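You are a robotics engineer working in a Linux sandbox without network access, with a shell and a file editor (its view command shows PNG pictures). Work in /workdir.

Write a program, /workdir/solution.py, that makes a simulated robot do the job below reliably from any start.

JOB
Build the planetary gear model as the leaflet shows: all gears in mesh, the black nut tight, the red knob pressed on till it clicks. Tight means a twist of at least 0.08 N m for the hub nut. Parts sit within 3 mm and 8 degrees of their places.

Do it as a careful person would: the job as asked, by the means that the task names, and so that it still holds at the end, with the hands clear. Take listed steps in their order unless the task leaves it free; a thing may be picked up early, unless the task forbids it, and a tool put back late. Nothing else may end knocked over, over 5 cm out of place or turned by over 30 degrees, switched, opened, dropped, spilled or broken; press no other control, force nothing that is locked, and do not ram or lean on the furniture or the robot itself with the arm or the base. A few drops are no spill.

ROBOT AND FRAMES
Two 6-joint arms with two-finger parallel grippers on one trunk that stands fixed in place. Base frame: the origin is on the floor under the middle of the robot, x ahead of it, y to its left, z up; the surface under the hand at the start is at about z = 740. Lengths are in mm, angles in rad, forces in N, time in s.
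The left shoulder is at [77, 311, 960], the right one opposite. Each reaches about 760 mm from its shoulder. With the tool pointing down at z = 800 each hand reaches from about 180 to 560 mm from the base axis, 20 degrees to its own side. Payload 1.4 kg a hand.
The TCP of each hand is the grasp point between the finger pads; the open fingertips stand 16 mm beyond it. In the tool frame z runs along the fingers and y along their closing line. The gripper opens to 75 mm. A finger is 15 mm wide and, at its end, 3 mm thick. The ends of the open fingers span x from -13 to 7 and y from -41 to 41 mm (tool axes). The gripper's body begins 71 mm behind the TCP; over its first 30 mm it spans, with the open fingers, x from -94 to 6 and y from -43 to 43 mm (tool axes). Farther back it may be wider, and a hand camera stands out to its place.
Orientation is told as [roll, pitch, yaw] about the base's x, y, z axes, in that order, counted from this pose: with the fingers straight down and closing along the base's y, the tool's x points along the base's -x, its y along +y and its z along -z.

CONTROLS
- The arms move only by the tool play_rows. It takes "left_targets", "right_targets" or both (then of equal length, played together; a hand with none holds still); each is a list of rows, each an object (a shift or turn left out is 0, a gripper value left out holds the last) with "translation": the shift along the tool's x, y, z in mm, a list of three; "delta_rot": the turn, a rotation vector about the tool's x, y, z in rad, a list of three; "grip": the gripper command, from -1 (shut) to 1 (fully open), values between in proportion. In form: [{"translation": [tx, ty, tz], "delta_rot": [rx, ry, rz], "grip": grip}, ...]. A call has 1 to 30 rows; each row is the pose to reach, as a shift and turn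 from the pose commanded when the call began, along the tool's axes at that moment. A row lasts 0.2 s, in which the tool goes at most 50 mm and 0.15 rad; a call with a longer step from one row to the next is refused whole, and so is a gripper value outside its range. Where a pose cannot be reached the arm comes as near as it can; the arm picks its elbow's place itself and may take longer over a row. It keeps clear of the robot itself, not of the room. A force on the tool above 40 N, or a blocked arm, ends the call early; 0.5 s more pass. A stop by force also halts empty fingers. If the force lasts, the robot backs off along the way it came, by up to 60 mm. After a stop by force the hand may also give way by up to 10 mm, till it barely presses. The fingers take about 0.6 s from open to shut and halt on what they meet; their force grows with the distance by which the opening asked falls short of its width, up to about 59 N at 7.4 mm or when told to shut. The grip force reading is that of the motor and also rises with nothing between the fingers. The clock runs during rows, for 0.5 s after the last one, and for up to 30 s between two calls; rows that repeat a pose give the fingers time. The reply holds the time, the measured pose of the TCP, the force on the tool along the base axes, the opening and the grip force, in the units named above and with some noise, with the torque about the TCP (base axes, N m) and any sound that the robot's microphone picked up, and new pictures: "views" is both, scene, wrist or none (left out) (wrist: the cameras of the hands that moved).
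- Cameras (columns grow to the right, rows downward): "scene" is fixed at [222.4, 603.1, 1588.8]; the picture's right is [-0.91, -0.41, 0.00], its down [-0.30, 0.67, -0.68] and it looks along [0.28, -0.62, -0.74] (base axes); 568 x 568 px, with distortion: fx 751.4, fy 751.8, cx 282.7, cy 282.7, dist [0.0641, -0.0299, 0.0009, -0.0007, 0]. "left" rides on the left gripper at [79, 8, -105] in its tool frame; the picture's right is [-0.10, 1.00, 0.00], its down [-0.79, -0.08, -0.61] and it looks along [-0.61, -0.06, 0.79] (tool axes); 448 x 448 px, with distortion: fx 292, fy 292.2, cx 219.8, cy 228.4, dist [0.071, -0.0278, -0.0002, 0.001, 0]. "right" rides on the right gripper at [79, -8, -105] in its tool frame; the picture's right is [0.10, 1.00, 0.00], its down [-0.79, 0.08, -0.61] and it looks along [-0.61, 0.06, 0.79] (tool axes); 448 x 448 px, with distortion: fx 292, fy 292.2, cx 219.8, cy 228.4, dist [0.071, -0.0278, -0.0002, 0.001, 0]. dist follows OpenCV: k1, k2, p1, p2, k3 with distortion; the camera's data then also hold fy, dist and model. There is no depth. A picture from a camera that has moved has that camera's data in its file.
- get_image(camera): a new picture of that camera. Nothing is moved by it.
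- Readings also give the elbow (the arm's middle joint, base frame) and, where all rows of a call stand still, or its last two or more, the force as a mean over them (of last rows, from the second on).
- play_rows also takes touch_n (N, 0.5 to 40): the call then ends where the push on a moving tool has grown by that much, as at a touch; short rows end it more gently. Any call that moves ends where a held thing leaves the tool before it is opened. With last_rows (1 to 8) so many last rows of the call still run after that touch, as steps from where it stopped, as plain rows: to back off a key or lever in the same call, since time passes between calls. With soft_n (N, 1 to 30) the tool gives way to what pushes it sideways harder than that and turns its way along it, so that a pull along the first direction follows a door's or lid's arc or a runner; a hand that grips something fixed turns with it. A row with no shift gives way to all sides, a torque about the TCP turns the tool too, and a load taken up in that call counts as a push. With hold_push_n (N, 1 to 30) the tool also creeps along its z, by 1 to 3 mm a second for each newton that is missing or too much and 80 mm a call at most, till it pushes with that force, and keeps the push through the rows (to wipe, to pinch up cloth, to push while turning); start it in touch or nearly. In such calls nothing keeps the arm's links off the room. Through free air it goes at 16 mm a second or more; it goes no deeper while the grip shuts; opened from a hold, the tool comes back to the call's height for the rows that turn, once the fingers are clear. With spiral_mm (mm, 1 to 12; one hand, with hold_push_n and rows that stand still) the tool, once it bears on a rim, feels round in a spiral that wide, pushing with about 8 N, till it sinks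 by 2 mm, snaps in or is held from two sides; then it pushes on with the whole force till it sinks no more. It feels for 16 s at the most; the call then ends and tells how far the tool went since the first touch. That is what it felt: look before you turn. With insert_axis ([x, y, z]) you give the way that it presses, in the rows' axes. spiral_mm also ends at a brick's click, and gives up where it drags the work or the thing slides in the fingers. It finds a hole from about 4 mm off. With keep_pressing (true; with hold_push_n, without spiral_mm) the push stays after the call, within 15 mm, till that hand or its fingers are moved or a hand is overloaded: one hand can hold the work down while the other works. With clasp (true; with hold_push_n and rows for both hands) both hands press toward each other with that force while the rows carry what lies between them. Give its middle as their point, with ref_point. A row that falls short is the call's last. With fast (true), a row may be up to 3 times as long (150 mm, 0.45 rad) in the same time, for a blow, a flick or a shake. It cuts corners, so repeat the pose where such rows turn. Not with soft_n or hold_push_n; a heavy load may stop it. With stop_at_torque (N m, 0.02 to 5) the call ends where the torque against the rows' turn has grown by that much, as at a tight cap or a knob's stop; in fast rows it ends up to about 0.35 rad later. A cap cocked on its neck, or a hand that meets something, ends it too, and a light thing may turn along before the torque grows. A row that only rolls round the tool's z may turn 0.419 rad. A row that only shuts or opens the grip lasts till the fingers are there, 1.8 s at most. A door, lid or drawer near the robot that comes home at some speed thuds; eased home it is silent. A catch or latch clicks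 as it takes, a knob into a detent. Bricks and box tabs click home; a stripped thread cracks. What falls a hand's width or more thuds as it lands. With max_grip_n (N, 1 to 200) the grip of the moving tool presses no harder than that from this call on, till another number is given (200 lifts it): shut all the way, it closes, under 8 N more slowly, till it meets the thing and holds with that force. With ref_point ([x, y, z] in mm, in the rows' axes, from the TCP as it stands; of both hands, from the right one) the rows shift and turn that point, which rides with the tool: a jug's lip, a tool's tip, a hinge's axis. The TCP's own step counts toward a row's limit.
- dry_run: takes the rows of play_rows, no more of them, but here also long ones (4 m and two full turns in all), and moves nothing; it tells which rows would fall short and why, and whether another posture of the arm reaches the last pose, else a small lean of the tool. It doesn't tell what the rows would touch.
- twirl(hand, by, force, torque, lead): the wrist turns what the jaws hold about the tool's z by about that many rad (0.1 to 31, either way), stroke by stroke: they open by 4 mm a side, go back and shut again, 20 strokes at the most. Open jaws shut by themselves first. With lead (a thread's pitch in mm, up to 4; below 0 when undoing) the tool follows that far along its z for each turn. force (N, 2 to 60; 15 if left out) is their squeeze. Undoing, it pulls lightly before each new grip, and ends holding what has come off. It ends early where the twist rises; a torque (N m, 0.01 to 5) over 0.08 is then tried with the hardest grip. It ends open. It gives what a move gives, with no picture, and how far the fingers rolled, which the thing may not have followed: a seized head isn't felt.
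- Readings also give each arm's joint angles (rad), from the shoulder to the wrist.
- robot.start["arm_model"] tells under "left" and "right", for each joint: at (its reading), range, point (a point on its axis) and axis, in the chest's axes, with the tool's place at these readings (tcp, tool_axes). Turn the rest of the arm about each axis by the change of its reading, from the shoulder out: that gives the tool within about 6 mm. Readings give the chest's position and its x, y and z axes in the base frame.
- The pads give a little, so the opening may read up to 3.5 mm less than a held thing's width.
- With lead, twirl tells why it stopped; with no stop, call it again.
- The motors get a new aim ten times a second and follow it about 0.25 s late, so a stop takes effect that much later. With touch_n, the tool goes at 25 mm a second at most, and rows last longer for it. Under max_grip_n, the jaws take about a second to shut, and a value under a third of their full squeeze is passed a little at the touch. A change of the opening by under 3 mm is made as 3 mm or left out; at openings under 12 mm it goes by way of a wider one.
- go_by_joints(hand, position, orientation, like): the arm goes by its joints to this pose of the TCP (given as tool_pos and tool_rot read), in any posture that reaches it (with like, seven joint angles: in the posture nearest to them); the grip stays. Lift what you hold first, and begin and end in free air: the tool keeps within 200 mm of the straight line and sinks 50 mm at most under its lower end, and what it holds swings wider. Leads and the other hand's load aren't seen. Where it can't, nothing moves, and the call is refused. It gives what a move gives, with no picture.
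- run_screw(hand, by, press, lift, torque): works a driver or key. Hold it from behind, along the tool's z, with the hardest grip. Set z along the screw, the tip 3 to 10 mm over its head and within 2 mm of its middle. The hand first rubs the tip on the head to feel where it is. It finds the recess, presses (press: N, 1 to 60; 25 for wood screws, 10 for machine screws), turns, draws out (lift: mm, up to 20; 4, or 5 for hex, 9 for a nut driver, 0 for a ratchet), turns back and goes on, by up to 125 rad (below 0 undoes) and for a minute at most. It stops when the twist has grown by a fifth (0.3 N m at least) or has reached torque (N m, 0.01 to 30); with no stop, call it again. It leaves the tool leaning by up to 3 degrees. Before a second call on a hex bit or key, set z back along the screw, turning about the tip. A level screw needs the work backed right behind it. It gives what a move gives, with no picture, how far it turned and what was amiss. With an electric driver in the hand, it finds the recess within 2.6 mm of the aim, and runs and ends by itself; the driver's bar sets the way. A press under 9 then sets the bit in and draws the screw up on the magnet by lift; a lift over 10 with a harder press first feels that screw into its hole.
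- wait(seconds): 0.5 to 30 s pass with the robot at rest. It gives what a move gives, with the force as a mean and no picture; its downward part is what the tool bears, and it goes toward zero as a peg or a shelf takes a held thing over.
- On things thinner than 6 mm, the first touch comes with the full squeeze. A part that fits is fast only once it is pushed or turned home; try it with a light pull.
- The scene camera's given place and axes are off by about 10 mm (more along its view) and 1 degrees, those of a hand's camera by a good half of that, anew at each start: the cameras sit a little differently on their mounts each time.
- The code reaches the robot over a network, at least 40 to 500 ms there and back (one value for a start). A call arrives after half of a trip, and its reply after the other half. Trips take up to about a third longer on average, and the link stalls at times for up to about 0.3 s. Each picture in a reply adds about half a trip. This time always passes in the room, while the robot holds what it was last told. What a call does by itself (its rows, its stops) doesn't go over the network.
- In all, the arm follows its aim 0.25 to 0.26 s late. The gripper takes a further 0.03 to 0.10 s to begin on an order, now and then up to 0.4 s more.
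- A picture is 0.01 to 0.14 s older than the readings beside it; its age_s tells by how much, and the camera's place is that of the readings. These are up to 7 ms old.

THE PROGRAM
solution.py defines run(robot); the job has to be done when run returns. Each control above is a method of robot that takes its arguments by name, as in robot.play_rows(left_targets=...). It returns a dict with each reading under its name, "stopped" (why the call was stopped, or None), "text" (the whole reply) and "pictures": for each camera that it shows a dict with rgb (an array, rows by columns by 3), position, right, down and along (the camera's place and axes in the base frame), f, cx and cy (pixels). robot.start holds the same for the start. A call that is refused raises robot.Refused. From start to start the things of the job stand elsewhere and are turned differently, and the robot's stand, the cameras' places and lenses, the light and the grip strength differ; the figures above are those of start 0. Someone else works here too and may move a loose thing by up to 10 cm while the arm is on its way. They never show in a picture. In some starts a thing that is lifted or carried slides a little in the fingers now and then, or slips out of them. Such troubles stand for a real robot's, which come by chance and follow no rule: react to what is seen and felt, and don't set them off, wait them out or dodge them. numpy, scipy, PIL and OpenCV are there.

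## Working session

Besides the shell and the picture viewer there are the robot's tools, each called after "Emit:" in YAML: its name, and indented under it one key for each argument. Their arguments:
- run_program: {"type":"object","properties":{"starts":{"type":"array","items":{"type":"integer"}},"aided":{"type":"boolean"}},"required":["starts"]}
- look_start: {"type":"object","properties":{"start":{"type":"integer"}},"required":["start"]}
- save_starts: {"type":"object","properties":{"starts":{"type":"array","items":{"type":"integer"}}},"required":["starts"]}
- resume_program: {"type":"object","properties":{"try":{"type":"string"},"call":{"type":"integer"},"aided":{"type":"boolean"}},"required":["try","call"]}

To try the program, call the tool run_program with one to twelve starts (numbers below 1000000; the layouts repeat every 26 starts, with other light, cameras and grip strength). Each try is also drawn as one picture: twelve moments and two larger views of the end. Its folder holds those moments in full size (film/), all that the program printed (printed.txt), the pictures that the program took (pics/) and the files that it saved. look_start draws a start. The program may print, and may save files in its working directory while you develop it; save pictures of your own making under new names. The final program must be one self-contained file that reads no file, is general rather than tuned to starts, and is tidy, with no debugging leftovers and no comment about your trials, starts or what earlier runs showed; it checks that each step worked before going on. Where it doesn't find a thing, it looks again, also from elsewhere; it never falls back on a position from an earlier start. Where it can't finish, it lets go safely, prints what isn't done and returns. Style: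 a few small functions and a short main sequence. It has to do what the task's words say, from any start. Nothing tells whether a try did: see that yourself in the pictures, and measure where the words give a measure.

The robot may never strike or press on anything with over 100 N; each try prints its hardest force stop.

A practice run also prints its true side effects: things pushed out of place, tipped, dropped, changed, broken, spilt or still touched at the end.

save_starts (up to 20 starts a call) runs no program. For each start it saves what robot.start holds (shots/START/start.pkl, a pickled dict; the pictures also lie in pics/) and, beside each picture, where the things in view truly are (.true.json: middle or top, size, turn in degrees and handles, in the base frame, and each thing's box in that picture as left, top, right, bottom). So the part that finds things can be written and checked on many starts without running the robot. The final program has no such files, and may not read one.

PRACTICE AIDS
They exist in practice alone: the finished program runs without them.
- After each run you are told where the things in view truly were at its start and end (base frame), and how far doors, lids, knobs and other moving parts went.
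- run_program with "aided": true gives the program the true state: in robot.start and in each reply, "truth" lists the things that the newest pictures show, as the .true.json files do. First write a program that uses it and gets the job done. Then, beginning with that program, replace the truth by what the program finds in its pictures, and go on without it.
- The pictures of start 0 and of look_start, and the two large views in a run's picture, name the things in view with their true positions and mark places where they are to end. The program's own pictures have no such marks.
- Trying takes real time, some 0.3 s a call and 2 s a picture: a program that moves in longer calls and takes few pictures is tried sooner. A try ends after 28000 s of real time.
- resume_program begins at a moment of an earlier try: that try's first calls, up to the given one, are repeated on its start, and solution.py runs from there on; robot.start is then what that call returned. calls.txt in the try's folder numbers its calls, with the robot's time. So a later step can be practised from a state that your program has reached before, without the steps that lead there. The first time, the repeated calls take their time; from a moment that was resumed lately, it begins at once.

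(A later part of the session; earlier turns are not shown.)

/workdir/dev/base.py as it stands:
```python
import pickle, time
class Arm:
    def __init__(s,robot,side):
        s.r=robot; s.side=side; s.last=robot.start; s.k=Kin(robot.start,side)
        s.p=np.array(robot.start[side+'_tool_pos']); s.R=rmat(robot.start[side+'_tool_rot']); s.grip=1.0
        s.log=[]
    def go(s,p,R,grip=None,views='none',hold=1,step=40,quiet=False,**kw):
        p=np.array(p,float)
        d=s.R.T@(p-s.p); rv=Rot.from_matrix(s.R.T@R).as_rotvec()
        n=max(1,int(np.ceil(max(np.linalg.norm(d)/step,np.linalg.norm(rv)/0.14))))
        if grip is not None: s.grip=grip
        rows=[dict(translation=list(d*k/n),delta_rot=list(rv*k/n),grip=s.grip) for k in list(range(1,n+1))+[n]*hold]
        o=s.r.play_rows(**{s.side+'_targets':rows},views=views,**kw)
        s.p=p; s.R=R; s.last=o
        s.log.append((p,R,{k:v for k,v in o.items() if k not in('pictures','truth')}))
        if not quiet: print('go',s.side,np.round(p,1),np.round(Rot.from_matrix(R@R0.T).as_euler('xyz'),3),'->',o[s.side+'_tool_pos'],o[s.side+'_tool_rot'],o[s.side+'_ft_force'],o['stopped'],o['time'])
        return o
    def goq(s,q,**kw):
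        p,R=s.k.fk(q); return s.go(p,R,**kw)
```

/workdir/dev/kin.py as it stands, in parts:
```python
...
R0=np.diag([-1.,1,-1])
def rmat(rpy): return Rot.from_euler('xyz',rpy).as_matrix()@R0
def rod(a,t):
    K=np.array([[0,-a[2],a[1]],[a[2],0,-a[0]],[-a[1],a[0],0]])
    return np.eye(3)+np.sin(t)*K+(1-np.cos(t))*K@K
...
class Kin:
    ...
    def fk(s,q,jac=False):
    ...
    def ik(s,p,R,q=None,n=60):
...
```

```bash
cd /workdir/dev; cat > t2.py <<'EOF'
from kin import *
import pickle
np.set_printoptions(suppress=True,linewidth=200,precision=3)
st=pickle.load(open('../shots/0/start.pkl','rb'))
k=Kin(st,'right')
out=pickle.load(open('../runs/005_start0/exp1.pkl','rb'))
q0=out[9][1]
T=[];E=[]
for i,(jj,q,o) in enumerate(out):
    qm=np.array(o['right_joint angles'])[J]
    p,R,Jc,P=k.fk(qm,True); Jc[:3]/=1000
    tau=Jc.T@np.r_[o['right_mean force'],o['right_torque']]
    T.append(tau);E.append(q-qm)
    if 31<=i<93: print(jj,np.round((q-q0)*1000).astype(int)[jj],np.round((q-qm)*1000).astype(int),tau,o['right_tool_pos'],np.round(p-o['right_tool_pos'],1))
T=np.array(T);E=np.array(E)
for j in range(6):
    c=np.polyfit(E[:,j],T[:,j],1); print(j,c,np.std(np.polyval(c,E[:,j])-T[:,j]))
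EOF
python3 t2.py
```

```text
1 12 [  8  27  -9  -9  -6 -10] [-0.461 -0.049  1.053  1.081  0.118  0.033] [497.4, -174.8, 863.2] [ 0.4 -0.2  0.5]
1 24 [  8  23 -10  -7  -4 -10] [-0.282  0.071  1.101  1.065  0.141  0.014] [496.2, -175.2, 856.9] [ 0.1  0.1 -0.3]
1 36 [  8  28 -10  -7  -6 -10] [-0.291 -0.096  0.884  0.957  0.109  0.023] [495.6, -175.6, 853.6] [ 0.1 -0.  -0.1]
1 48 [  8  28 -10  -4  -4 -10] [-0.171 -0.393  0.477  0.729  0.056  0.089] [495.0, -175.3, 848.7] [ 0.1 -0.2 -0.3]
1 60 [  8  24 -10  -4  -4 -10] [-0.155 -0.046  0.926  0.949  0.075  0.053] [493.3, -176.0, 841.8] [-0.   0.  -0.3]
1 48 [  8  14 -10  -4  -6 -10] [-0.404  0.485  1.43   1.112  0.119  0.01 ] [493.4, -175.9, 842.1] [ 0.2 -0.3  0.3]
1 36 [  8   2 -10  -6  -6 -10] [-0.29   0.701  1.269  0.849  0.096  0.068] [493.5, -175.9, 842.3] [-0.4 -0.4  0. ]
1 24 [  8 -10  -9  -4  -4 -10] [-0.325  0.481  0.266  0.028  0.113  0.074] [493.6, -175.9, 842.9] [ 0.2  0.1 -0.3]
1 12 [  8 -20  -9  -6  -4 -10] [-0.3    0.508 -0.081 -0.32   0.123  0.071] [493.7, -175.9, 843.1] [-0.1  0.   0.4]
1 0 [  8 -32  -9  -6  -6 -10] [-0.458  1.174  0.623 -0.046  0.149  0.012] [493.7, -176.0, 843.4] [-0.  -0.2  0.1]
1 -12 [  8 -39  -9  -6  -6 -10] [-0.333  1.222  0.328 -0.325  0.094 -0.035] [494.6, -175.7, 846.0] [-0.4 -0.3 -0.4]
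1 -24 [  8 -32  -9  -6  -6 -10] [-0.423  0.908 -0.131 -0.609  0.133  0.037] [496.3, -175.1, 853.6] [-0.1 -0.4  0.2]
1 -36 [  8 -42  -9  -6  -6 -10] [-0.475  1.583  0.86  -0.029  0.173 -0.025] [496.6, -175.1, 855.0] [-0.2 -0.3 -0.3]
1 -48 [  8 -35  -9  -6  -6 -10] [-0.433  1.153  0.181 -0.426  0.151  0.022] [498.6, -174.3, 863.2] [-0.3 -0.6 -0.2]
1 -60 [  8 -30  -9  -6  -6 -10] [-0.297  0.67  -0.316 -0.652  0.097  0.016] [500.0, -174.2, 870.5] [-0.2 -0.2 -0.1]
1 -57 [  8 -27  -9  -4  -6 -10] [-0.341  0.165 -0.948 -0.974  0.135  0.015] [500.0, -174.1, 870.5] [ 0.3 -0.2 -0.1]
1 -54 [  8 -25  -9  -6  -4 -10] [-0.274  1.12   0.738  0.094  0.113  0.042] [500.0, -174.1, 870.3] [-0.4 -0.  -0.4]
1 -51 [  8 -22  -9  -6  -4 -10] [-0.236  0.701  0.011 -0.357  0.117  0.019] [499.9, -174.1, 870.3] [-0.3 -0.  -0.4]
1 -48 [  8 -19  -9  -6  -4 -10] [-0.179  0.494 -0.359 -0.572  0.072  0.011] [500.0, -174.1, 870.3] [-0.4 -0.  -0.4]
1 -42 [  8 -13  -9  -6  -4 -10] [-0.172  0.554  0.032 -0.255  0.071  0.073] [499.9, -174.1, 870.1] [-0.3 -0.  -0.2]
1 -36 [  8  -7  -9  -6  -4 -10] [-0.244  0.446  0.149 -0.079  0.086  0.049] [500.1, -174.0, 870.0] [-0.5 -0.1 -0.1]
1 -30 [  8  -1  -9  -4  -4 -10] [-0.212 -0.034 -0.263 -0.191  0.13   0.045] [500.1, -174.0, 869.9] [ 0.  -0.   0.1]
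1 -24 [  8   5  -9  -4  -4 -10] [-0.301  0.119  0.3    0.253  0.123  0.039] [500.0, -174.0, 869.7] [ 0.1 -0.   0.3]
1 -21 [  8   8  -9  -4  -4 -10] [-0.306  0.085  0.226  0.207  0.104 -0.006] [500.0, -174.0, 869.7] [ 0.1 -0.   0.3]
1 -18 [  8  11  -9  -4  -4 -10] [-0.347 -0.089 -0.122 -0.     0.15   0.   ] [500.0, -174.0, 869.7] [ 0.1 -0.   0.3]
1 -15 [  8  12  -9  -4  -6 -10] [-0.16   0.103  0.641  0.592  0.111  0.019] [500.0, -174.1, 869.6] [ 0.  -0.3 -0.5]
1 -12 [  8  15  -9  -4  -6 -10] [-0.325 -0.091  0.261  0.334  0.128  0.048] [500.0, -174.1, 869.5] [ 0.  -0.3 -0.4]
1 -9 [  8  18  -9  -2  -6 -10] [-0.433 -0.354  0.213  0.417  0.164  0.039] [500.5, -173.8, 869.5] [-0.  -0.4 -0.3]
1 -6 [  8  21  -9  -2  -6 -10] [-0.429  0.014  0.848  0.847  0.108  0.016] [500.2, -173.8, 869.3] [ 0.3 -0.4 -0.1]
1 -3 [  6  24  -9  -2  -6 -10] [-0.377 -0.152  0.563  0.694  0.143 -0.008] [500.3, -172.9, 869.4] [-0.1 -0.5 -0.2]
1 0 [  4  27  -9  -2  -6 -10] [-0.47   0.116  1.203  1.117  0.15   0.034] [500.2, -172.9, 869.3] [-0.2  0.4 -0.1]
2 12 [  6  24   3  -2  -4 -10] [-0.189 -0.3    0.512  0.698  0.055  0.058] [499.7, -172.8, 867.8] [ 0.2 -0.3  0.1]
2 24 [  6  24   9  -2  -4 -10] [-0.251 -0.946 -0.659 -0.087  0.107  0.064] [498.1, -173.5, 865.9] [ 0.  -0.1  0.3]
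2 36 [  6  22  10  -2  -4 -10] [-0.293 -0.899 -0.323  0.187  0.098  0.026] [494.7, -174.5, 862.1] [ 0.  -0.1  0.3]
2 48 [  6  22   5  -2  -4 -10] [-0.052 -1.038 -0.767 -0.147  0.015  0.12 ] [489.6, -176.3, 857.4] [0.1 0.2 0.4]
2 60 [  6  22   6   0  -4 -10] [-0.206 -1.099 -0.882 -0.229  0.103  0.035] [486.4, -176.6, 854.6] [ 0.4 -0.3  0.3]
2 48 [  6  22  -6   0  -6 -10] [-0.271  0.043  1.     0.943  0.08   0.041] [486.6, -176.7, 854.7] [ 0.3 -0.5  0.2]
2 36 [  6  22 -18   0  -6 -10] [-0.343  0.18   1.067  0.966  0.121  0.041] [486.7, -176.6, 854.8] [ 0.2 -0.6  0.1]
2 24 [  6  22 -25   0  -6 -10] [-0.322  0.982  2.562  1.924  0.1    0.046] [487.9, -176.4, 855.8] [ 0.5 -0.4  0.4]
2 12 [  6  22 -23   0  -4 -10] [-0.124  1.004  2.782  2.155  0.009  0.061] [492.1, -175.1, 859.7] [ 0.4 -0.1  0.3]
2 0 [  6  18 -12   0  -4 -10] [-0.329  0.624  1.984  1.597  0.097  0.058] [498.9, -173.3, 864.8] [ 0.  -0.1 -0.3]
2 -12 [  6  18 -24   0  -4 -10] [-0.152  1.111  2.577  1.931  0.064  0.035] [499.0, -173.2, 865.0] [-0.1 -0.2 -0.5]
2 -24 [  6  18 -20   0  -4 -10] [-0.301  1.3    2.644  1.874  0.141  0.043] [503.6, -171.7, 869.5] [-0.  -0.4 -0.6]
2 -36 [  6  18 -13   0  -4 -10] [-0.243  0.751  1.947  1.528  0.089  0.09 ] [508.9, -170.4, 874.5] [ 0.1 -0.1 -0.2]
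2 -48 [  6  18 -20   0  -4 -10] [-0.489  0.78   2.08   1.62   0.131  0.042] [510.7, -169.7, 876.2] [-0.3 -0.4 -0.5]
2 -60 [  6  18 -14   0  -4 -10] [-0.124  1.123  2.75   2.08   0.015  0.061] [515.4, -168.6, 881.1] [ 0.  -0.  -0.2]
2 -57 [  6  18 -11   0  -4 -10] [-0.321  1.046  2.823  2.195  0.103  0.067] [515.4, -168.6, 881.1] [ 0.  -0.  -0.2]
2 -54 [  6  18  -8   0  -4 -10] [-0.115  0.335  1.228  1.034  0.047  0.069] [515.4, -168.6, 881.2] [ 0.  -0.  -0.3]
2 -51 [  6  18  -5   0  -4 -10] [-0.176 -0.166  0.602  0.701  0.081  0.028] [515.4, -168.6, 881.1] [ 0.  -0.  -0.2]
2 -48 [  6  18  -2   0  -6 -10] [-0.412  0.294  1.396  1.206  0.13   0.019] [515.3, -168.6, 881.0] [ 0.2 -0.4 -0.1]
2 -42 [  6  18   4   0  -6 -10] [-0.364 -0.697 -0.431 -0.002  0.144  0.063] [515.3, -168.7, 881.1] [ 0.2 -0.3 -0.2]
2 -36 [  6  18  10   0  -6 -10] [-0.263 -1.    -0.606 -0.041  0.074  0.024] [515.3, -168.8, 881.0] [ 0.2 -0.2 -0.1]
2 -30 [  6  18   5   0  -4 -10] [-0.229 -0.389  0.184  0.376  0.106  0.041] [512.3, -169.3, 878.0] [ 0.1 -0.2 -0.2]
2 -24 [  6  18   4   0  -4 -10] [-0.159 -1.17  -1.032 -0.366  0.047  0.071] [510.3, -169.8, 876.0] [ 0.1 -0.3 -0.3]
2 -21 [  6  18   4   0  -6 -10] [-0.301 -0.648 -0.253  0.13   0.112  0.021] [509.4, -170.6, 874.8] [ 0.3 -0.   0.1]
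2 -18 [  6  18   7   0  -6 -10] [-0.343 -0.603 -0.15   0.179  0.1    0.037] [509.4, -170.5, 874.8] [ 0.3 -0.1  0.1]
2 -15 [  6  18  -1   1  -6 -10] [-0.53  -1.078 -1.069 -0.436  0.175  0.037] [506.7, -171.0, 872.3] [ 0.1 -0.5 -0.5]
2 -12 [  6  18   2   1  -6 -10] [-0.349 -1.129 -1.145 -0.471  0.145  0.001] [506.6, -170.9, 872.3] [ 0.2 -0.6 -0.5]
2 -9 [  6  18  -4   1  -6 -10] [-0.439 -0.865 -0.833 -0.314  0.161  0.029] [504.4, -171.6, 869.7] [-0.2 -0.6 -0.5]
2 -6 [  6  18   1   1  -6 -10] [-0.353 -0.499 -0.062  0.219  0.119  0.062] [504.4, -171.6, 869.6] [ 0.4 -0.5  0.2]
2 -3 [  6  18   2   1  -6 -10] [-0.405 -0.977 -0.968 -0.375  0.135  0.016] [504.4, -171.5, 869.6] [-0.2 -0.7 -0.4]
2 0 [  4  18   5   1  -6 -10] [-0.337 -0.839 -0.475 -0.03   0.111 -0.018] [504.2, -171.0, 869.9] [-0.3 -0.3 -0.7]
0 [-43.599  -0.024] 0.1050537482541161
1 [-21.595   0.366] 0.5451145245994797
2 [-77.298   0.548] 0.7474294516408206
3 [-21.794   0.698] 0.6276626364480309
4 [-4.806  0.053] 0.06982352592630185
5 [-6.195 -0.027] 0.03328331792925841
```

```bash
cd /workdir; cat >> dev/base.py <<'EOF'
BASE={'left':np.array([60,300.]),'right':np.array([60,-300.])}
def radial(side,p,pitch,yaw=0):
    d=np.array(p[:2])-BASE[side]
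    return rod([0,0,1],np.arctan2(d[1],d[0])+yaw)@rod([0,1,0],-pitch)@R0
def things(o,name): return [t for t in o['truth'] if t['name']==name] if isinstance(o['truth'],list) else [t for t in o['truth']['things'] if t['name']==name]
PICS=[]
def snap(arm,tag):
    o=arm.r.get_image(camera=arm.side)
    PICS.append((tag,o['pictures'][arm.side],{k:v for k,v in o.items() if k not in('pictures',)}))
    pickle.dump(PICS,open('pics.pkl','wb'))
    return o
def hop(arm,p,R,z=880,**kw):
    a=arm.p.copy(); a[2]=max(z,a[2]); b=np.array(p,float); b[2]=max(z,b[2])
    if a[2]>arm.p[2]: arm.go(a,arm.R,quiet=True,hold=0)
    arm.go(b,R,quiet=True,hold=0); return arm.go(p,R,**kw)
EOF
cat > dev/exp2.py <<'EOF'
def run(robot):
    r=Arm(robot,'right'); l=Arm(robot,'left')
    print(robot.start['truth'])
    def view(arm,tag,P,pitch,yaw=0,back=25,up=0):
        R=radial(arm.side,P,pitch,yaw)
        p=np.array(P,float)-R[:,0]*back+[0,0,up]
        p[2]=max(p[2],785)
        hop(arm,p,R,z=850,hold=2); snap(arm,tag)
    view(r,'crank',[283,-109,760],-0.5,0,0,30)
    view(r,'crank',[283,-109,760],0.0,0.8,30,20)
    view(r,'nut',[353,-162,755],-0.4,0,0,25)
    view(r,'nut',[353,-162,755],0.2,0,20,15)
    view(r,'knob',[333,-370,755],-0.4,0,0,25)
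    view(r,'knob',[333,-370,755],0.3,0,20,15)
    view(r,'ring',[529,-305,755],0.1,0,0,60)
    view(r,'ring',[529,-305,755],0.2,0,0,30)
    view(r,'base',[500,-90,800],0.25,0,0,70)
    o=snap(r,'base'); b=things(o,'gear base')[0]['centre']; print(b)
    view(r,'base',[b[0],b[1],800],0.25,0,0,40)
    view(r,'base',[b[0],b[1],800],0.6,0,0,35)
    view(r,'base',[b[0],b[1],800],0.35,0.5,0,35)
    hop(r,[300,-300,900],rmat([0,0,0]))
    view(l,'planet',[393,223,755],-0.3,0,0,25)
    view(l,'planet',[393,223,755],0.3,0,20,15)
    view(l,'bearing',[460,162,760],0.0,0,10,25)
    view(l,'bearing',[460,110,760],0.5,0,10,25)
    view(l,'keeper',[571,97,760],0.35,0,20,35)
    view(l,'sun',[646,237,780],0.5,0,15,25)
EOF
cat dev/kin.py dev/base.py dev/exp2.py > solution.py
```

```text
(no output)
```

Emit:
run_program:
  starts: [0]
  aided: true

```text
start 0: the program ran to its end; ended at 73 s after 73 calls; force stops 0; side effects: none; picture: runs/006_start0/film.png
truly, at the start (base frame, mm): gear base middle [521.0, -78.0, 772.0], turned 89.0 degrees; ball bearing middle [460.0, 162.0, 755.0], turned -90.0 degrees; planet gear middle [659.0, -18.0, 748.0], turned -6.0 degrees; ball bearing middle [460.0, 110.0, 755.0], turned -90.0 degrees; planet gear middle [393.0, 223.0, 748.0], turned -34.0 degrees; ball bearing middle [460.0, 58.0, 755.0], turned -90.0 degrees; planet gear middle [543.0, 252.0, 748.0], turned 46.0 degrees; sun gear middle [646.0, 237.0, 758.0], turned 27.0 degrees; ring gear middle [529.0, -305.0, 747.0], turned -88.0 degrees; three-armed keeper middle [571.0, 97.0, 744.0], turned 71.0 degrees; crank arm middle [283.0, -109.0, 750.0], turned 23.0 degrees; hub nut middle [353.0, -162.0, 747.0], turned 11.0 degrees; crank knob middle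 [333.0, -370.0, 749.0], turned -165.0 degrees
truly, at the end (base frame, mm): gear base middle [519.0, -154.0, 772.0], turned 89.0 degrees; ball bearing middle [460.0, 162.0, 755.0], turned -90.0 degrees; planet gear middle [659.0, -18.0, 748.0], turned -6.0 degrees; planet gear middle [393.0, 223.0, 748.0], turned -34.0 degrees; planet gear middle [543.0, 252.0, 748.0], turned 46.0 degrees; sun gear middle [646.0, 237.0, 758.0], turned 27.0 degrees; ring gear middle [529.0, -305.0, 747.0], turned -88.0 degrees; three-armed keeper middle [571.0, 97.0, 744.0], turned 71.0 degrees; crank arm middle [283.0, -109.0, 750.0], turned 23.0 degrees; hub nut middle [353.0, -162.0, 747.0], turned 11.0 degrees; crank knob middle [333.0, -370.0, 749.0], turned -165.0 degrees; leaflet middle [829.0, -90.0, 873.0], turned -90.0 degrees
, -370.0, 749.0], 'size': [18.0, 19.0, 26.0], 'yaw': -165.0, 'tilt': 90, 'foot_top_z': [740.0, 758.0]}]
go right [ 283. -109.  790.] [0.    0.5   0.708] -> [282.0, -107.0, 798.9] [0.003, 0.496, 0.682] [0.0, -0.5, 1.6] None 3.4
go right [284.9 -79.1 785. ] [0.    0.    1.508] -> [286.3, -79.8, 792.0] [-0.012, 0.0, 1.489] [1.0, -0.2, 2.0] None 7.9
go right [ 353. -162.  785.] [0.   0.4  0.44] -> [353.3, -163.3, 792.7] [-0.005, 0.394, 0.456] [-0.5, 0.6, 0.9] None 12.7
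go right [ 370.7 -153.6  785. ] [ 0.   -0.2   0.44] -> [374.1, -153.8, 792.4] [-0.012, -0.203, 0.45] [1.0, 0.9, 1.5] None 16.8
go right [ 333. -370.  785.] [ 0.     0.4   -0.251] -> [340.2, -371.1, 793.9] [0.014, 0.391, -0.248] [0.7, 0.7, 2.2] None 21.2
go right [ 351.5 -374.7  785. ] [ 0.    -0.3   -0.251] -> [354.1, -373.3, 790.3] [0.009, -0.3, -0.243] [-0.5, -1.5, 2.5] None 25.3
go right [ 529. -305.  815.] [-0.    -0.1   -0.011] -> [532.0, -304.4, 826.5] [0.005, -0.114, -0.026] [-0.7, -0.3, 2.8] None 29.1
go right [ 529. -305.  785.] [-0.    -0.2   -0.011] -> [531.9, -305.3, 796.8] [0.007, -0.22, -0.022] [-0.6, -1.1, 2.6] None 32.2
go right [500. -90. 870.] [ 0.    -0.25   0.445] -> [502.1, -90.7, 878.9] [0.01, -0.274, 0.429] [-8.0, -2.7, -0.5] None 36.3
[521.0, -78.0, 772.0]
go right [521. -78. 840.] [ 0.    -0.25   0.449] -> [522.0, -79.8, 852.9] [0.01, -0.266, 0.431] [-0.7, -0.5, 3.0] None 38.5
go right [521. -78. 835.] [-0.    -0.6    0.449] -> [521.7, -79.3, 835.9] [0.014, -0.592, 0.429] [4.2, 1.7, 0.5] None 41.7
go right [521. -78. 835.] [ 0.    -0.35   0.949] -> [521.2, -78.5, 845.7] [-0.014, -0.351, 0.941] [-2.1, -0.6, 1.5] None 45.1
go right [ 300. -300.  900.] [0. 0. 0.] -> [303.5, -298.2, 897.3] [0.012, -0.001, 0.017] [5.3, 0.9, 1.3] None 49.4
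go left [393. 223. 785.] [ 0.     0.3   -0.227] -> [397.4, 223.9, 793.0] [0.005, 0.293, -0.237] [0.0, 0.3, 1.4] None 53.0
go left [411.6 218.7 785. ] [ 0.    -0.3   -0.227] -> [413.2, 220.3, 792.3] [0.012, -0.297, -0.234] [0.5, 0.3, 1.1] None 57.0
go left [469.5 158.7 785. ] [ 0.     0.    -0.332] -> [472.7, 160.6, 791.7] [0.007, -0.009, -0.335] [1.1, 0.5, 1.3] None 60.9
go left [467.9 106.2 789.8] [ 0.    -0.5   -0.443] -> [472.8, 109.7, 795.8] [0.01, -0.506, -0.442] [2.1, -0.4, 2.1] None 64.9
go left [588.5  90.1 801.9] [ 0.    -0.35  -0.378] -> [582.4, 88.6, 808.3] [0.008, -0.358, -0.394] [4.7, -2.3, 1.5] None 68.8
go left [659.1 235.6 812.2] [ 0.    -0.5   -0.107] -> [656.9, 239.6, 822.5] [0.01, -0.517, -0.11] [2.7, -0.7, 1.6] None 72.7
```

```bash
cd /workdir; cat > dev/show.py <<'EOF'
import pickle,sys,numpy as np,cv2
from PIL import Image
def grid(ims,cols,name='/workdir/view/a.png'):
    h=max(i.shape[0] for i in ims); w=max(i.shape[1] for i in ims)
    ims=[np.pad(i,((0,h-i.shape[0]),(0,w-i.shape[1]),(0,0))) for i in ims]
    while len(ims)%cols: ims.append(np.zeros_like(ims[0]))
    Image.fromarray(np.vstack([np.hstack(ims[i:i+cols]) for i in range(0,len(ims),cols)])).save(name)
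def label(im,t):
    im=np.ascontiguousarray(im).copy(); cv2.putText(im,str(t),(4,16),cv2.FONT_HERSHEY_SIMPLEX,0.5,(255,255,0),1,cv2.LINE_AA); return im
def zoom(im,c,r,k):
    M=np.array([[k,0,k*(r-c[0])],[0,k,k*(r-c[1])]],float)
    return cv2.warpAffine(im,M,(int(2*r*k),int(2*r*k)),flags=cv2.INTER_CUBIC)
EOF
cd dev; python3 -c "
from show import *
P=pickle.load(open('../runs/006_start0/pics.pkl','rb'))
for i,(t,p,o) in enumerate(P): print(i,t,o['time'],[x['centre'] for x in o['truth'] if x['name']=='gear base'])
grid([label(p['rgb'][:320],f'{i} {t}') for i,(t,p,o) in enumerate(P)],4)
"
```

```text
Traceback (most recent call last):
  File "<string>", line 4, in <module>
    for i,(t,p,o) in enumerate(P): print(i,t,o['time'],[x['centre'] for x in o['truth'] if x['name']=='gear base'])
                                             ~^^^^^^^^
KeyError: 'time'
```

View /workdir/view/a.png

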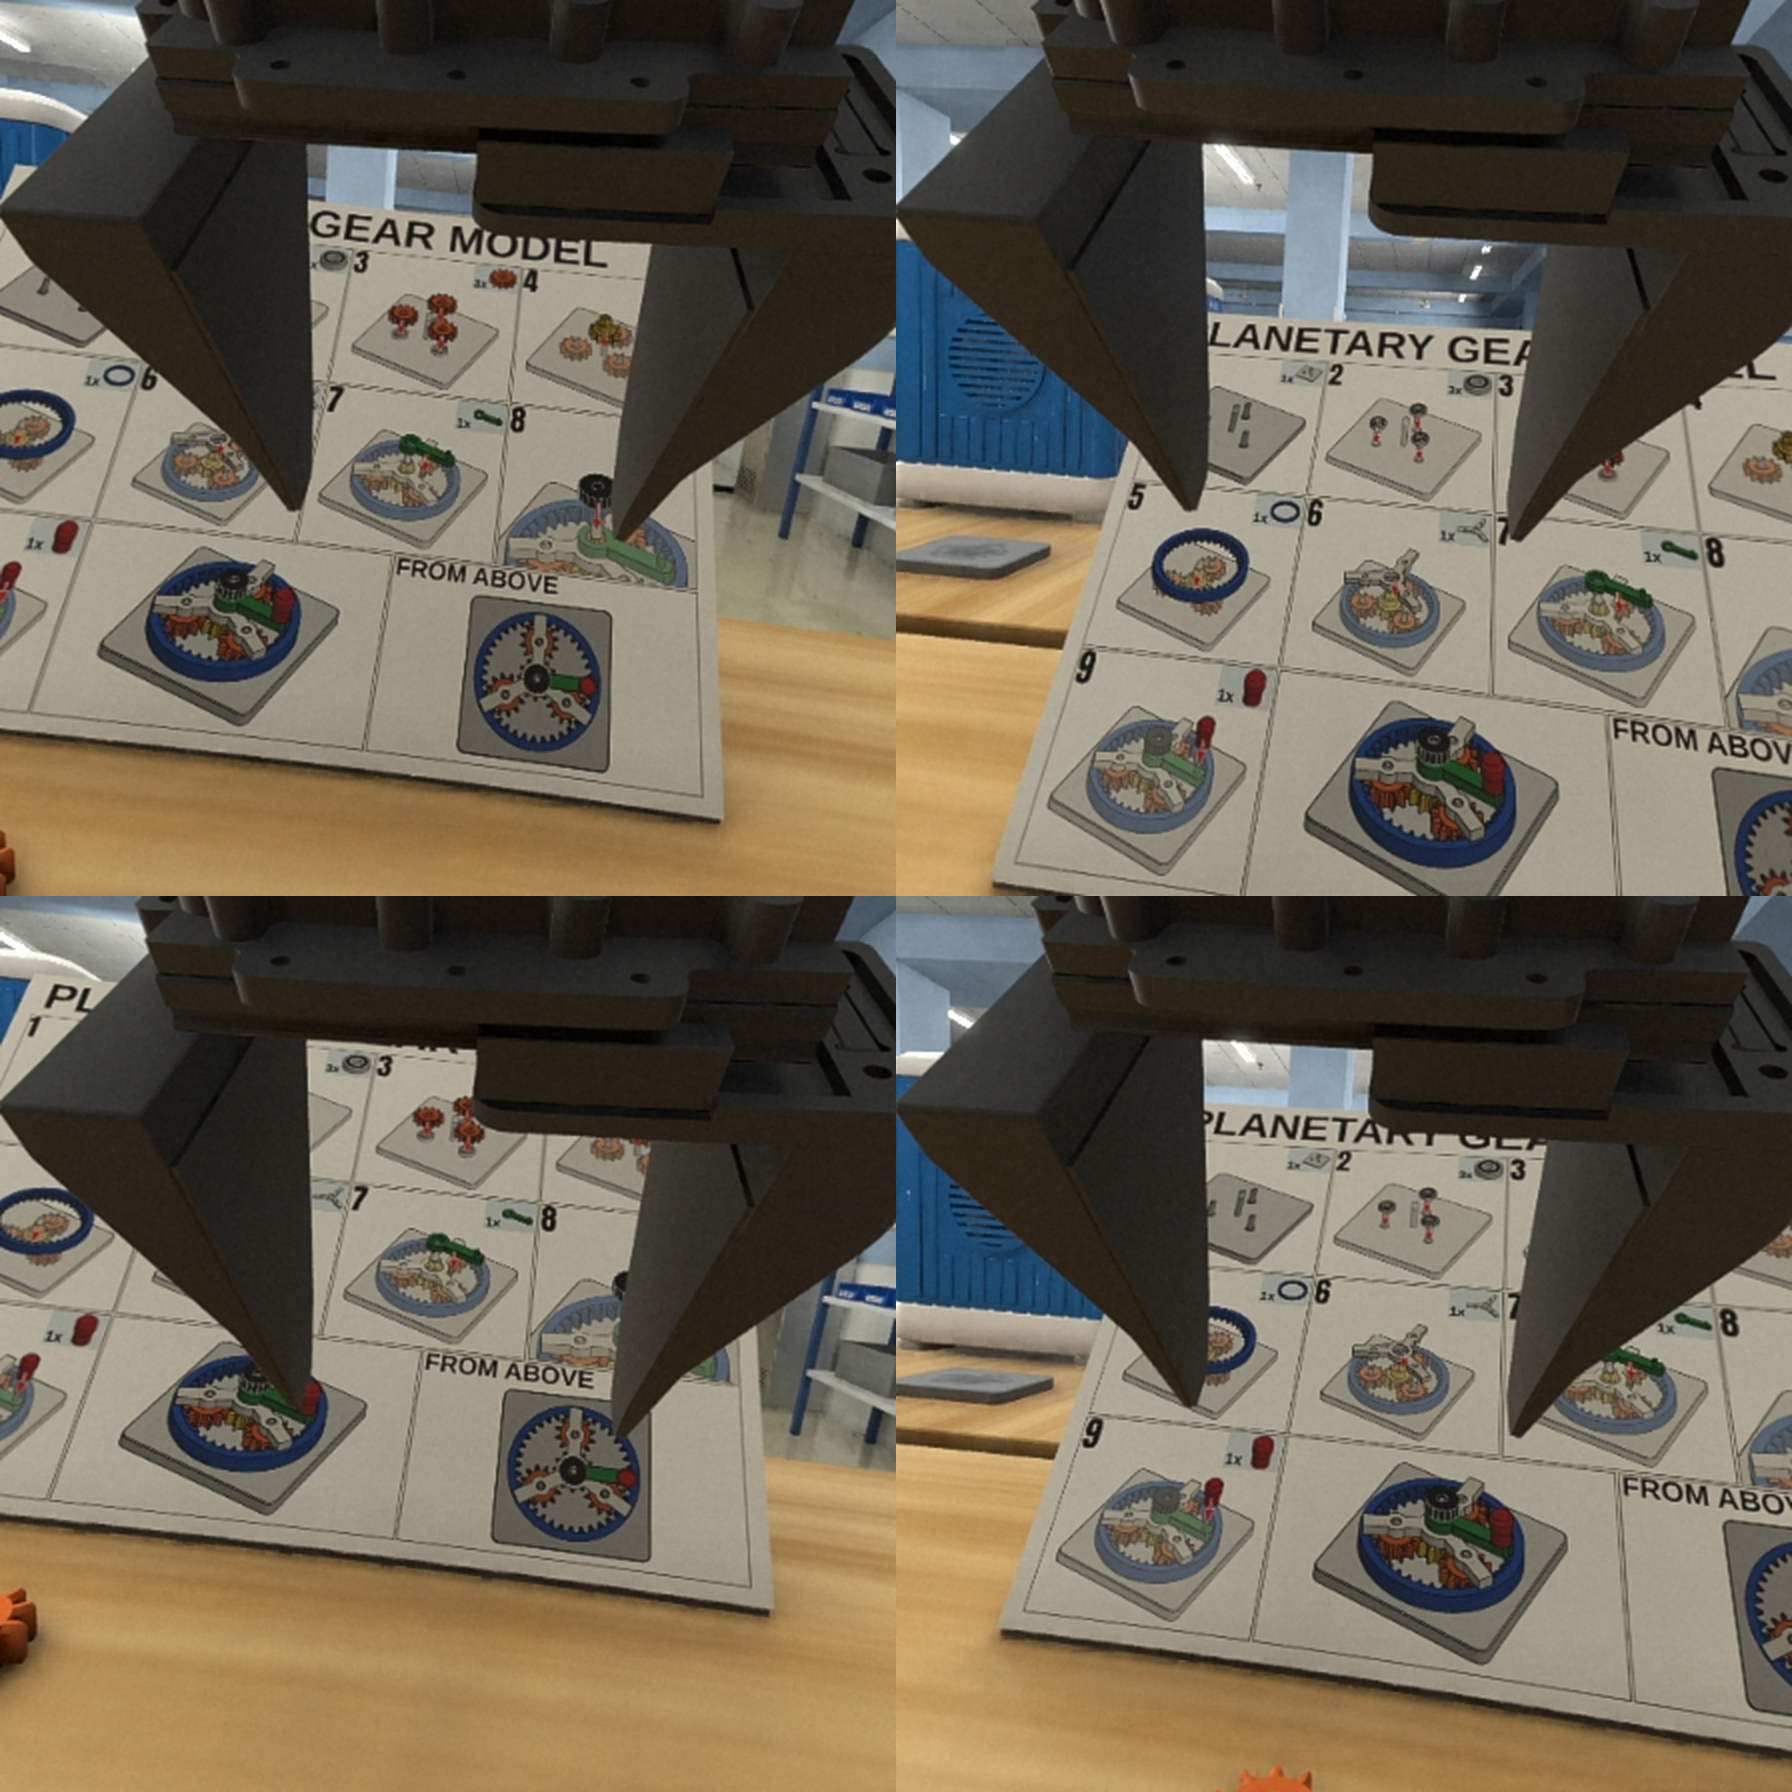

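```bash
cd /workdir/dev; python3 -c "
from show import *
P=pickle.load(open('../runs/006_start0/pics.pkl','rb'))
print(P[0][2].keys(), P[0][2]['text'])
for i,(t,p,o) in enumerate(P): print(i,t,[x['centre'] for x in o['truth'] if x['name']=='gear base'])
grid([label(p['rgb'][:320],f'{i} {t}') for i,(t,p,o) in enumerate(P)],4,'/workdir/view/b.png')
"
```

```text
dict_keys(['stopped', 'text', 'taken', 'truth']) taken
0 crank [[521.0, -78.0, 772.0]]
1 crank [[521.0, -78.0, 772.0]]
2 nut [[521.0, -78.0, 772.0]]
3 nut [[521.0, -78.0, 772.0]]
4 knob [[521.0, -78.0, 772.0]]
5 knob [[521.0, -78.0, 772.0]]
6 ring [[521.0, -78.0, 772.0]]
7 ring [[521.0, -78.0, 772.0]]
8 base [[521.0, -78.0, 772.0]]
9 base [[521.0, -78.0, 772.0]]
10 base [[521.0, -78.0, 772.0]]
11 base [[519.0, -145.0, 772.0]]
12 base [[519.0, -154.0, 772.0]]
13 planet [[519.0, -154.0, 772.0]]
14 planet [[519.0, -154.0, 772.0]]
15 bearing [[519.0, -154.0, 772.0]]
16 bearing [[519.0, -154.0, 772.0]]
17 keeper [[519.0, -154.0, 772.0]]
18 sun [[519.0, -154.0, 772.0]]
```

View /workdir/view/b.png

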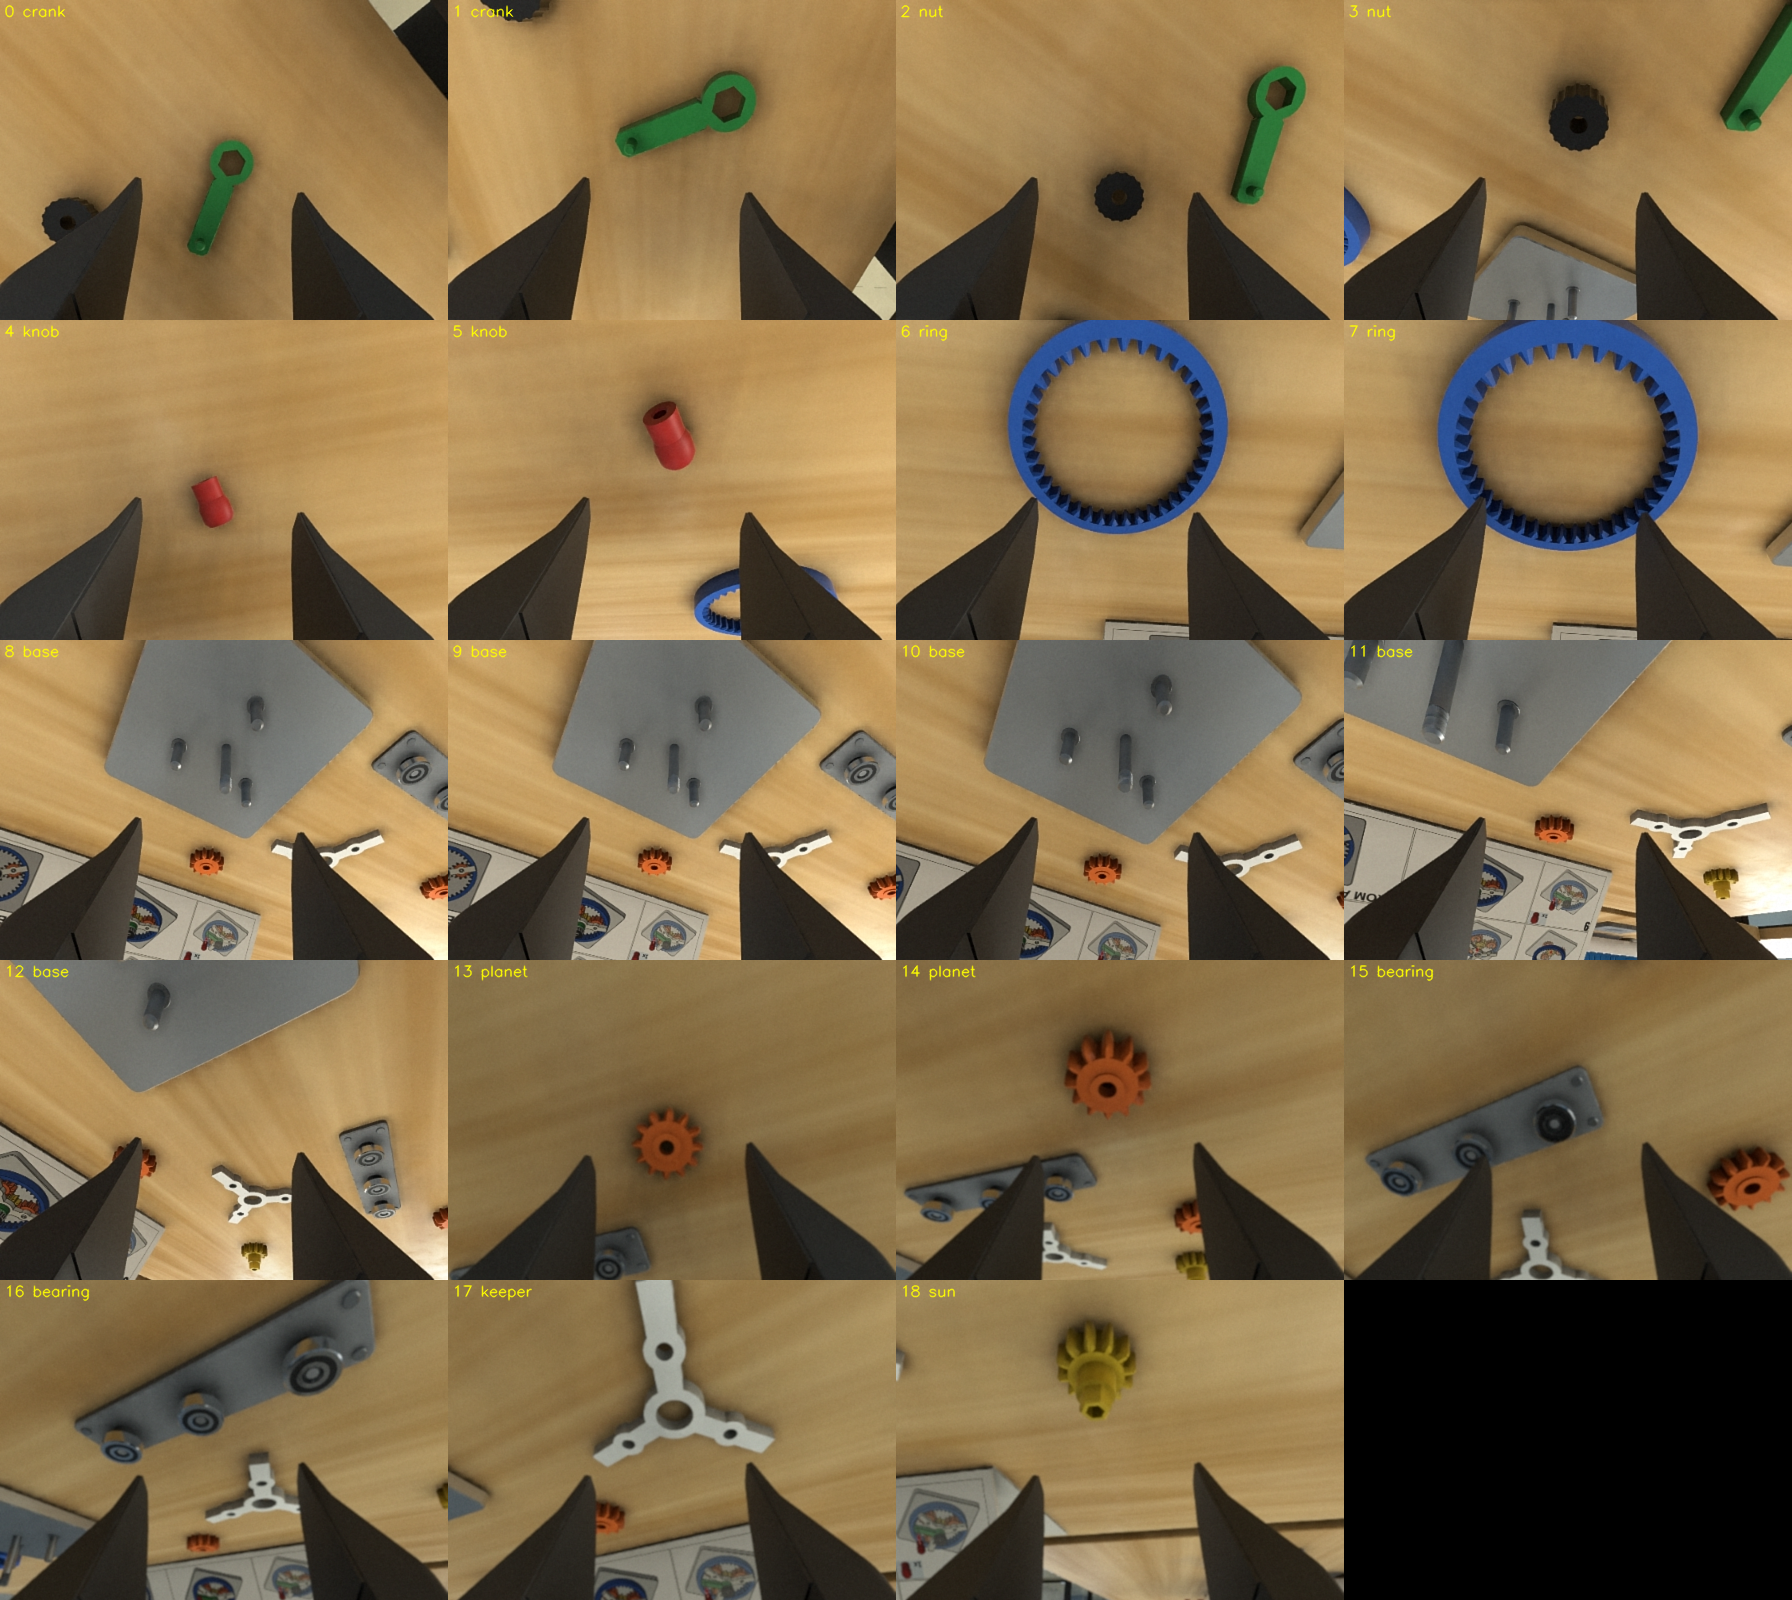

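```bash
cd /workdir/dev; python3 -c "
from show import *
P=pickle.load(open('../runs/006_start0/pics.pkl','rb'))
Z=[(1,(280,102),45),(2,(360,175),45),(3,(235,118),45),(5,(220,115),45),(4,(212,182),45),(7,(224,40),45),(7,(224,205),45),(11,(95,70),45),(11,(162,85),45),(10,(265,57),45),(13,(220,183),45),(14,(212,113),48),(16,(312,88),45),(8,(413,130),35),(18,(200,88),52),(17,(230,110),60)]
grid([label(zoom(P[i][1]['rgb'],c,r,200/r),P[i][0]) for i,c,r in Z],4,'/workdir/view/a.png')
"
```

```text
(no output)
```

View /workdir/view/a.png

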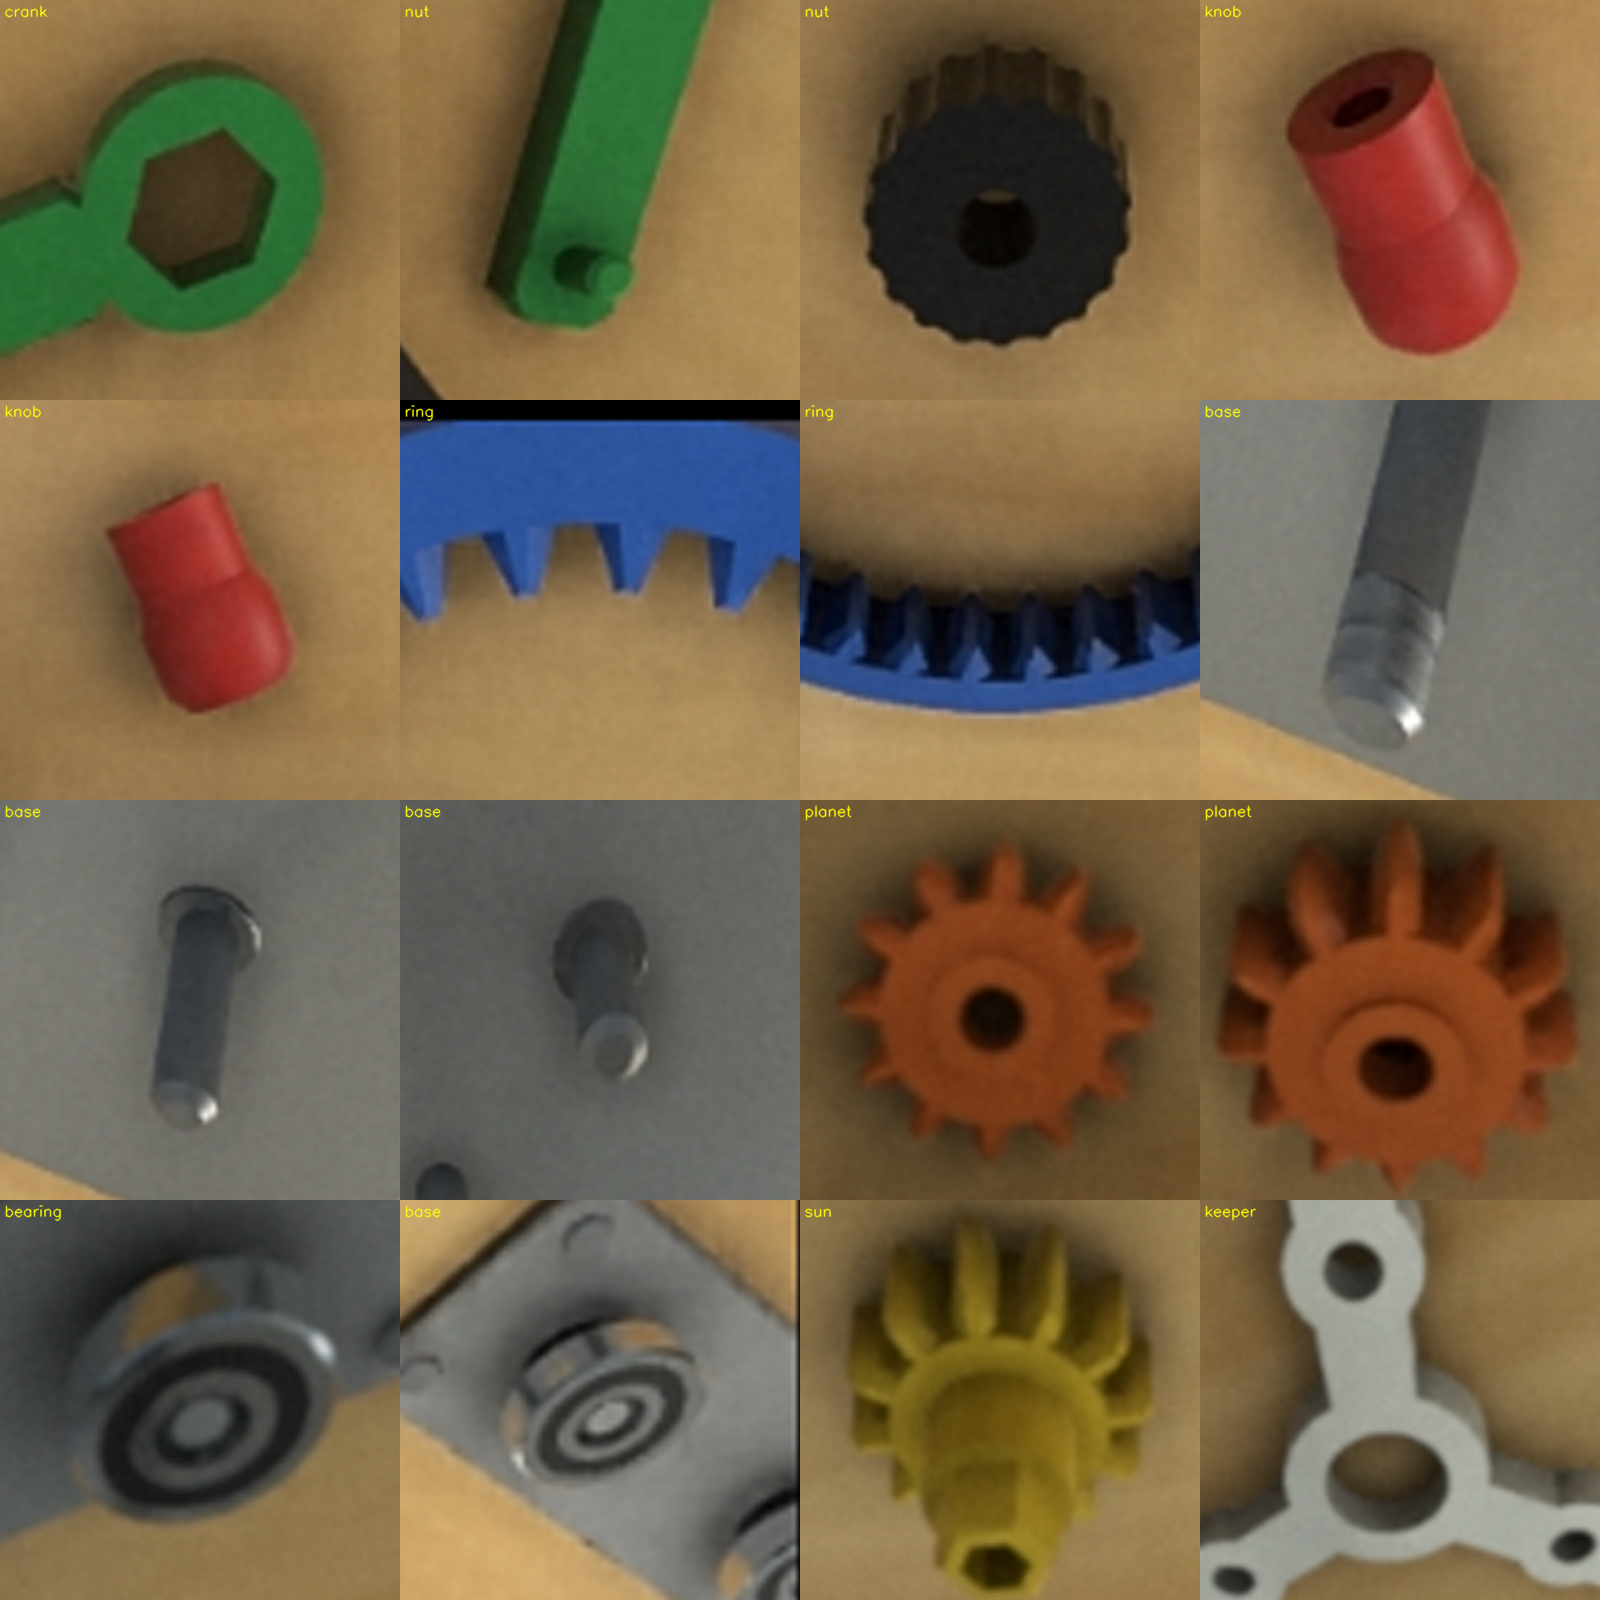

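```bash
cd /workdir; cat >> dev/base.py <<'EOF'
def playq(s,qs,grip=None,**kw):
    if grip is not None: s.grip=grip
    rows=[]
    for q in qs:
        p,R=s.k.fk(q)
        rows.append(dict(translation=list(s.R.T@(p-s.p)),delta_rot=list(Rot.from_matrix(s.R.T@R).as_rotvec()),grip=s.grip))
    o=s.r.play_rows(**{s.side+'_targets':rows},**kw)
    s.p,s.R=p,R; s.last=o
    return o
def qread(s,o=None):
    o=o or s.last
    return np.array(o[s.side+'_joint angles'])[J]
EOF
cat > dev/exp3.py <<'EOF'
def run(robot):
    np.set_printoptions(suppress=True,linewidth=200,precision=1)
    r=Arm(robot,'right'); rng=np.random.default_rng(0)
    P=[350,-420,850]
    q0,e=r.k.ik(np.array([450,-400,850.]),radial('right',[450,-400],0.05))
    r.goq(q0); print(q0*1000)
    W=np.array([9,32,16,20,16,14])/1000
    out={}
    def trial(name,prof,n=8):
        E=[];D=[]
        for i in range(n):
            q=q0+rng.uniform(-1,1,6)*0.015
            o=playq(r,[q+d for d in prof],fast=True)
            E.append(q-qread(r)); D.append(np.array(o['right_tool_pos'])-r.k.fk(q)[0])
        E=np.array(E)*1000;D=np.array(D); out[name]=(E,D)
        print(name,'t',o['time'],'mean',E.mean(0),'std',E.std(0),'pos',D.mean(0),D.std(0))
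    S=np.array([1,1,-1,1,1,1])
    for a in (1.5,2.5,4):
        trial(f'dither{a}',[W*S*a*(1-k/10)*(-1)**k for k in range(11)])
    trial('dither2row',[W*S*2.0*(1-(k//2)/7)*(-1)**(k//2) for k in range(16)])
    D=(2*W+0.02)*np.array([1,1,-1,-1,1,1])
    trial('stroke1',[-D,-D,-D,0*D,0*D])
    trial('stroke3',[-D,-D,-D,-D*2/3,-D/3,0*D,0*D])
    trial('stroke8',[-D,-D,-D]+[-D*(1-k/8) for k in range(1,9)]+[0*D])
    pickle.dump(out,open('exp3.pkl','wb'))
EOF
cat dev/kin.py dev/base.py dev/exp3.py > solution.py
```

```text
(no output)
```

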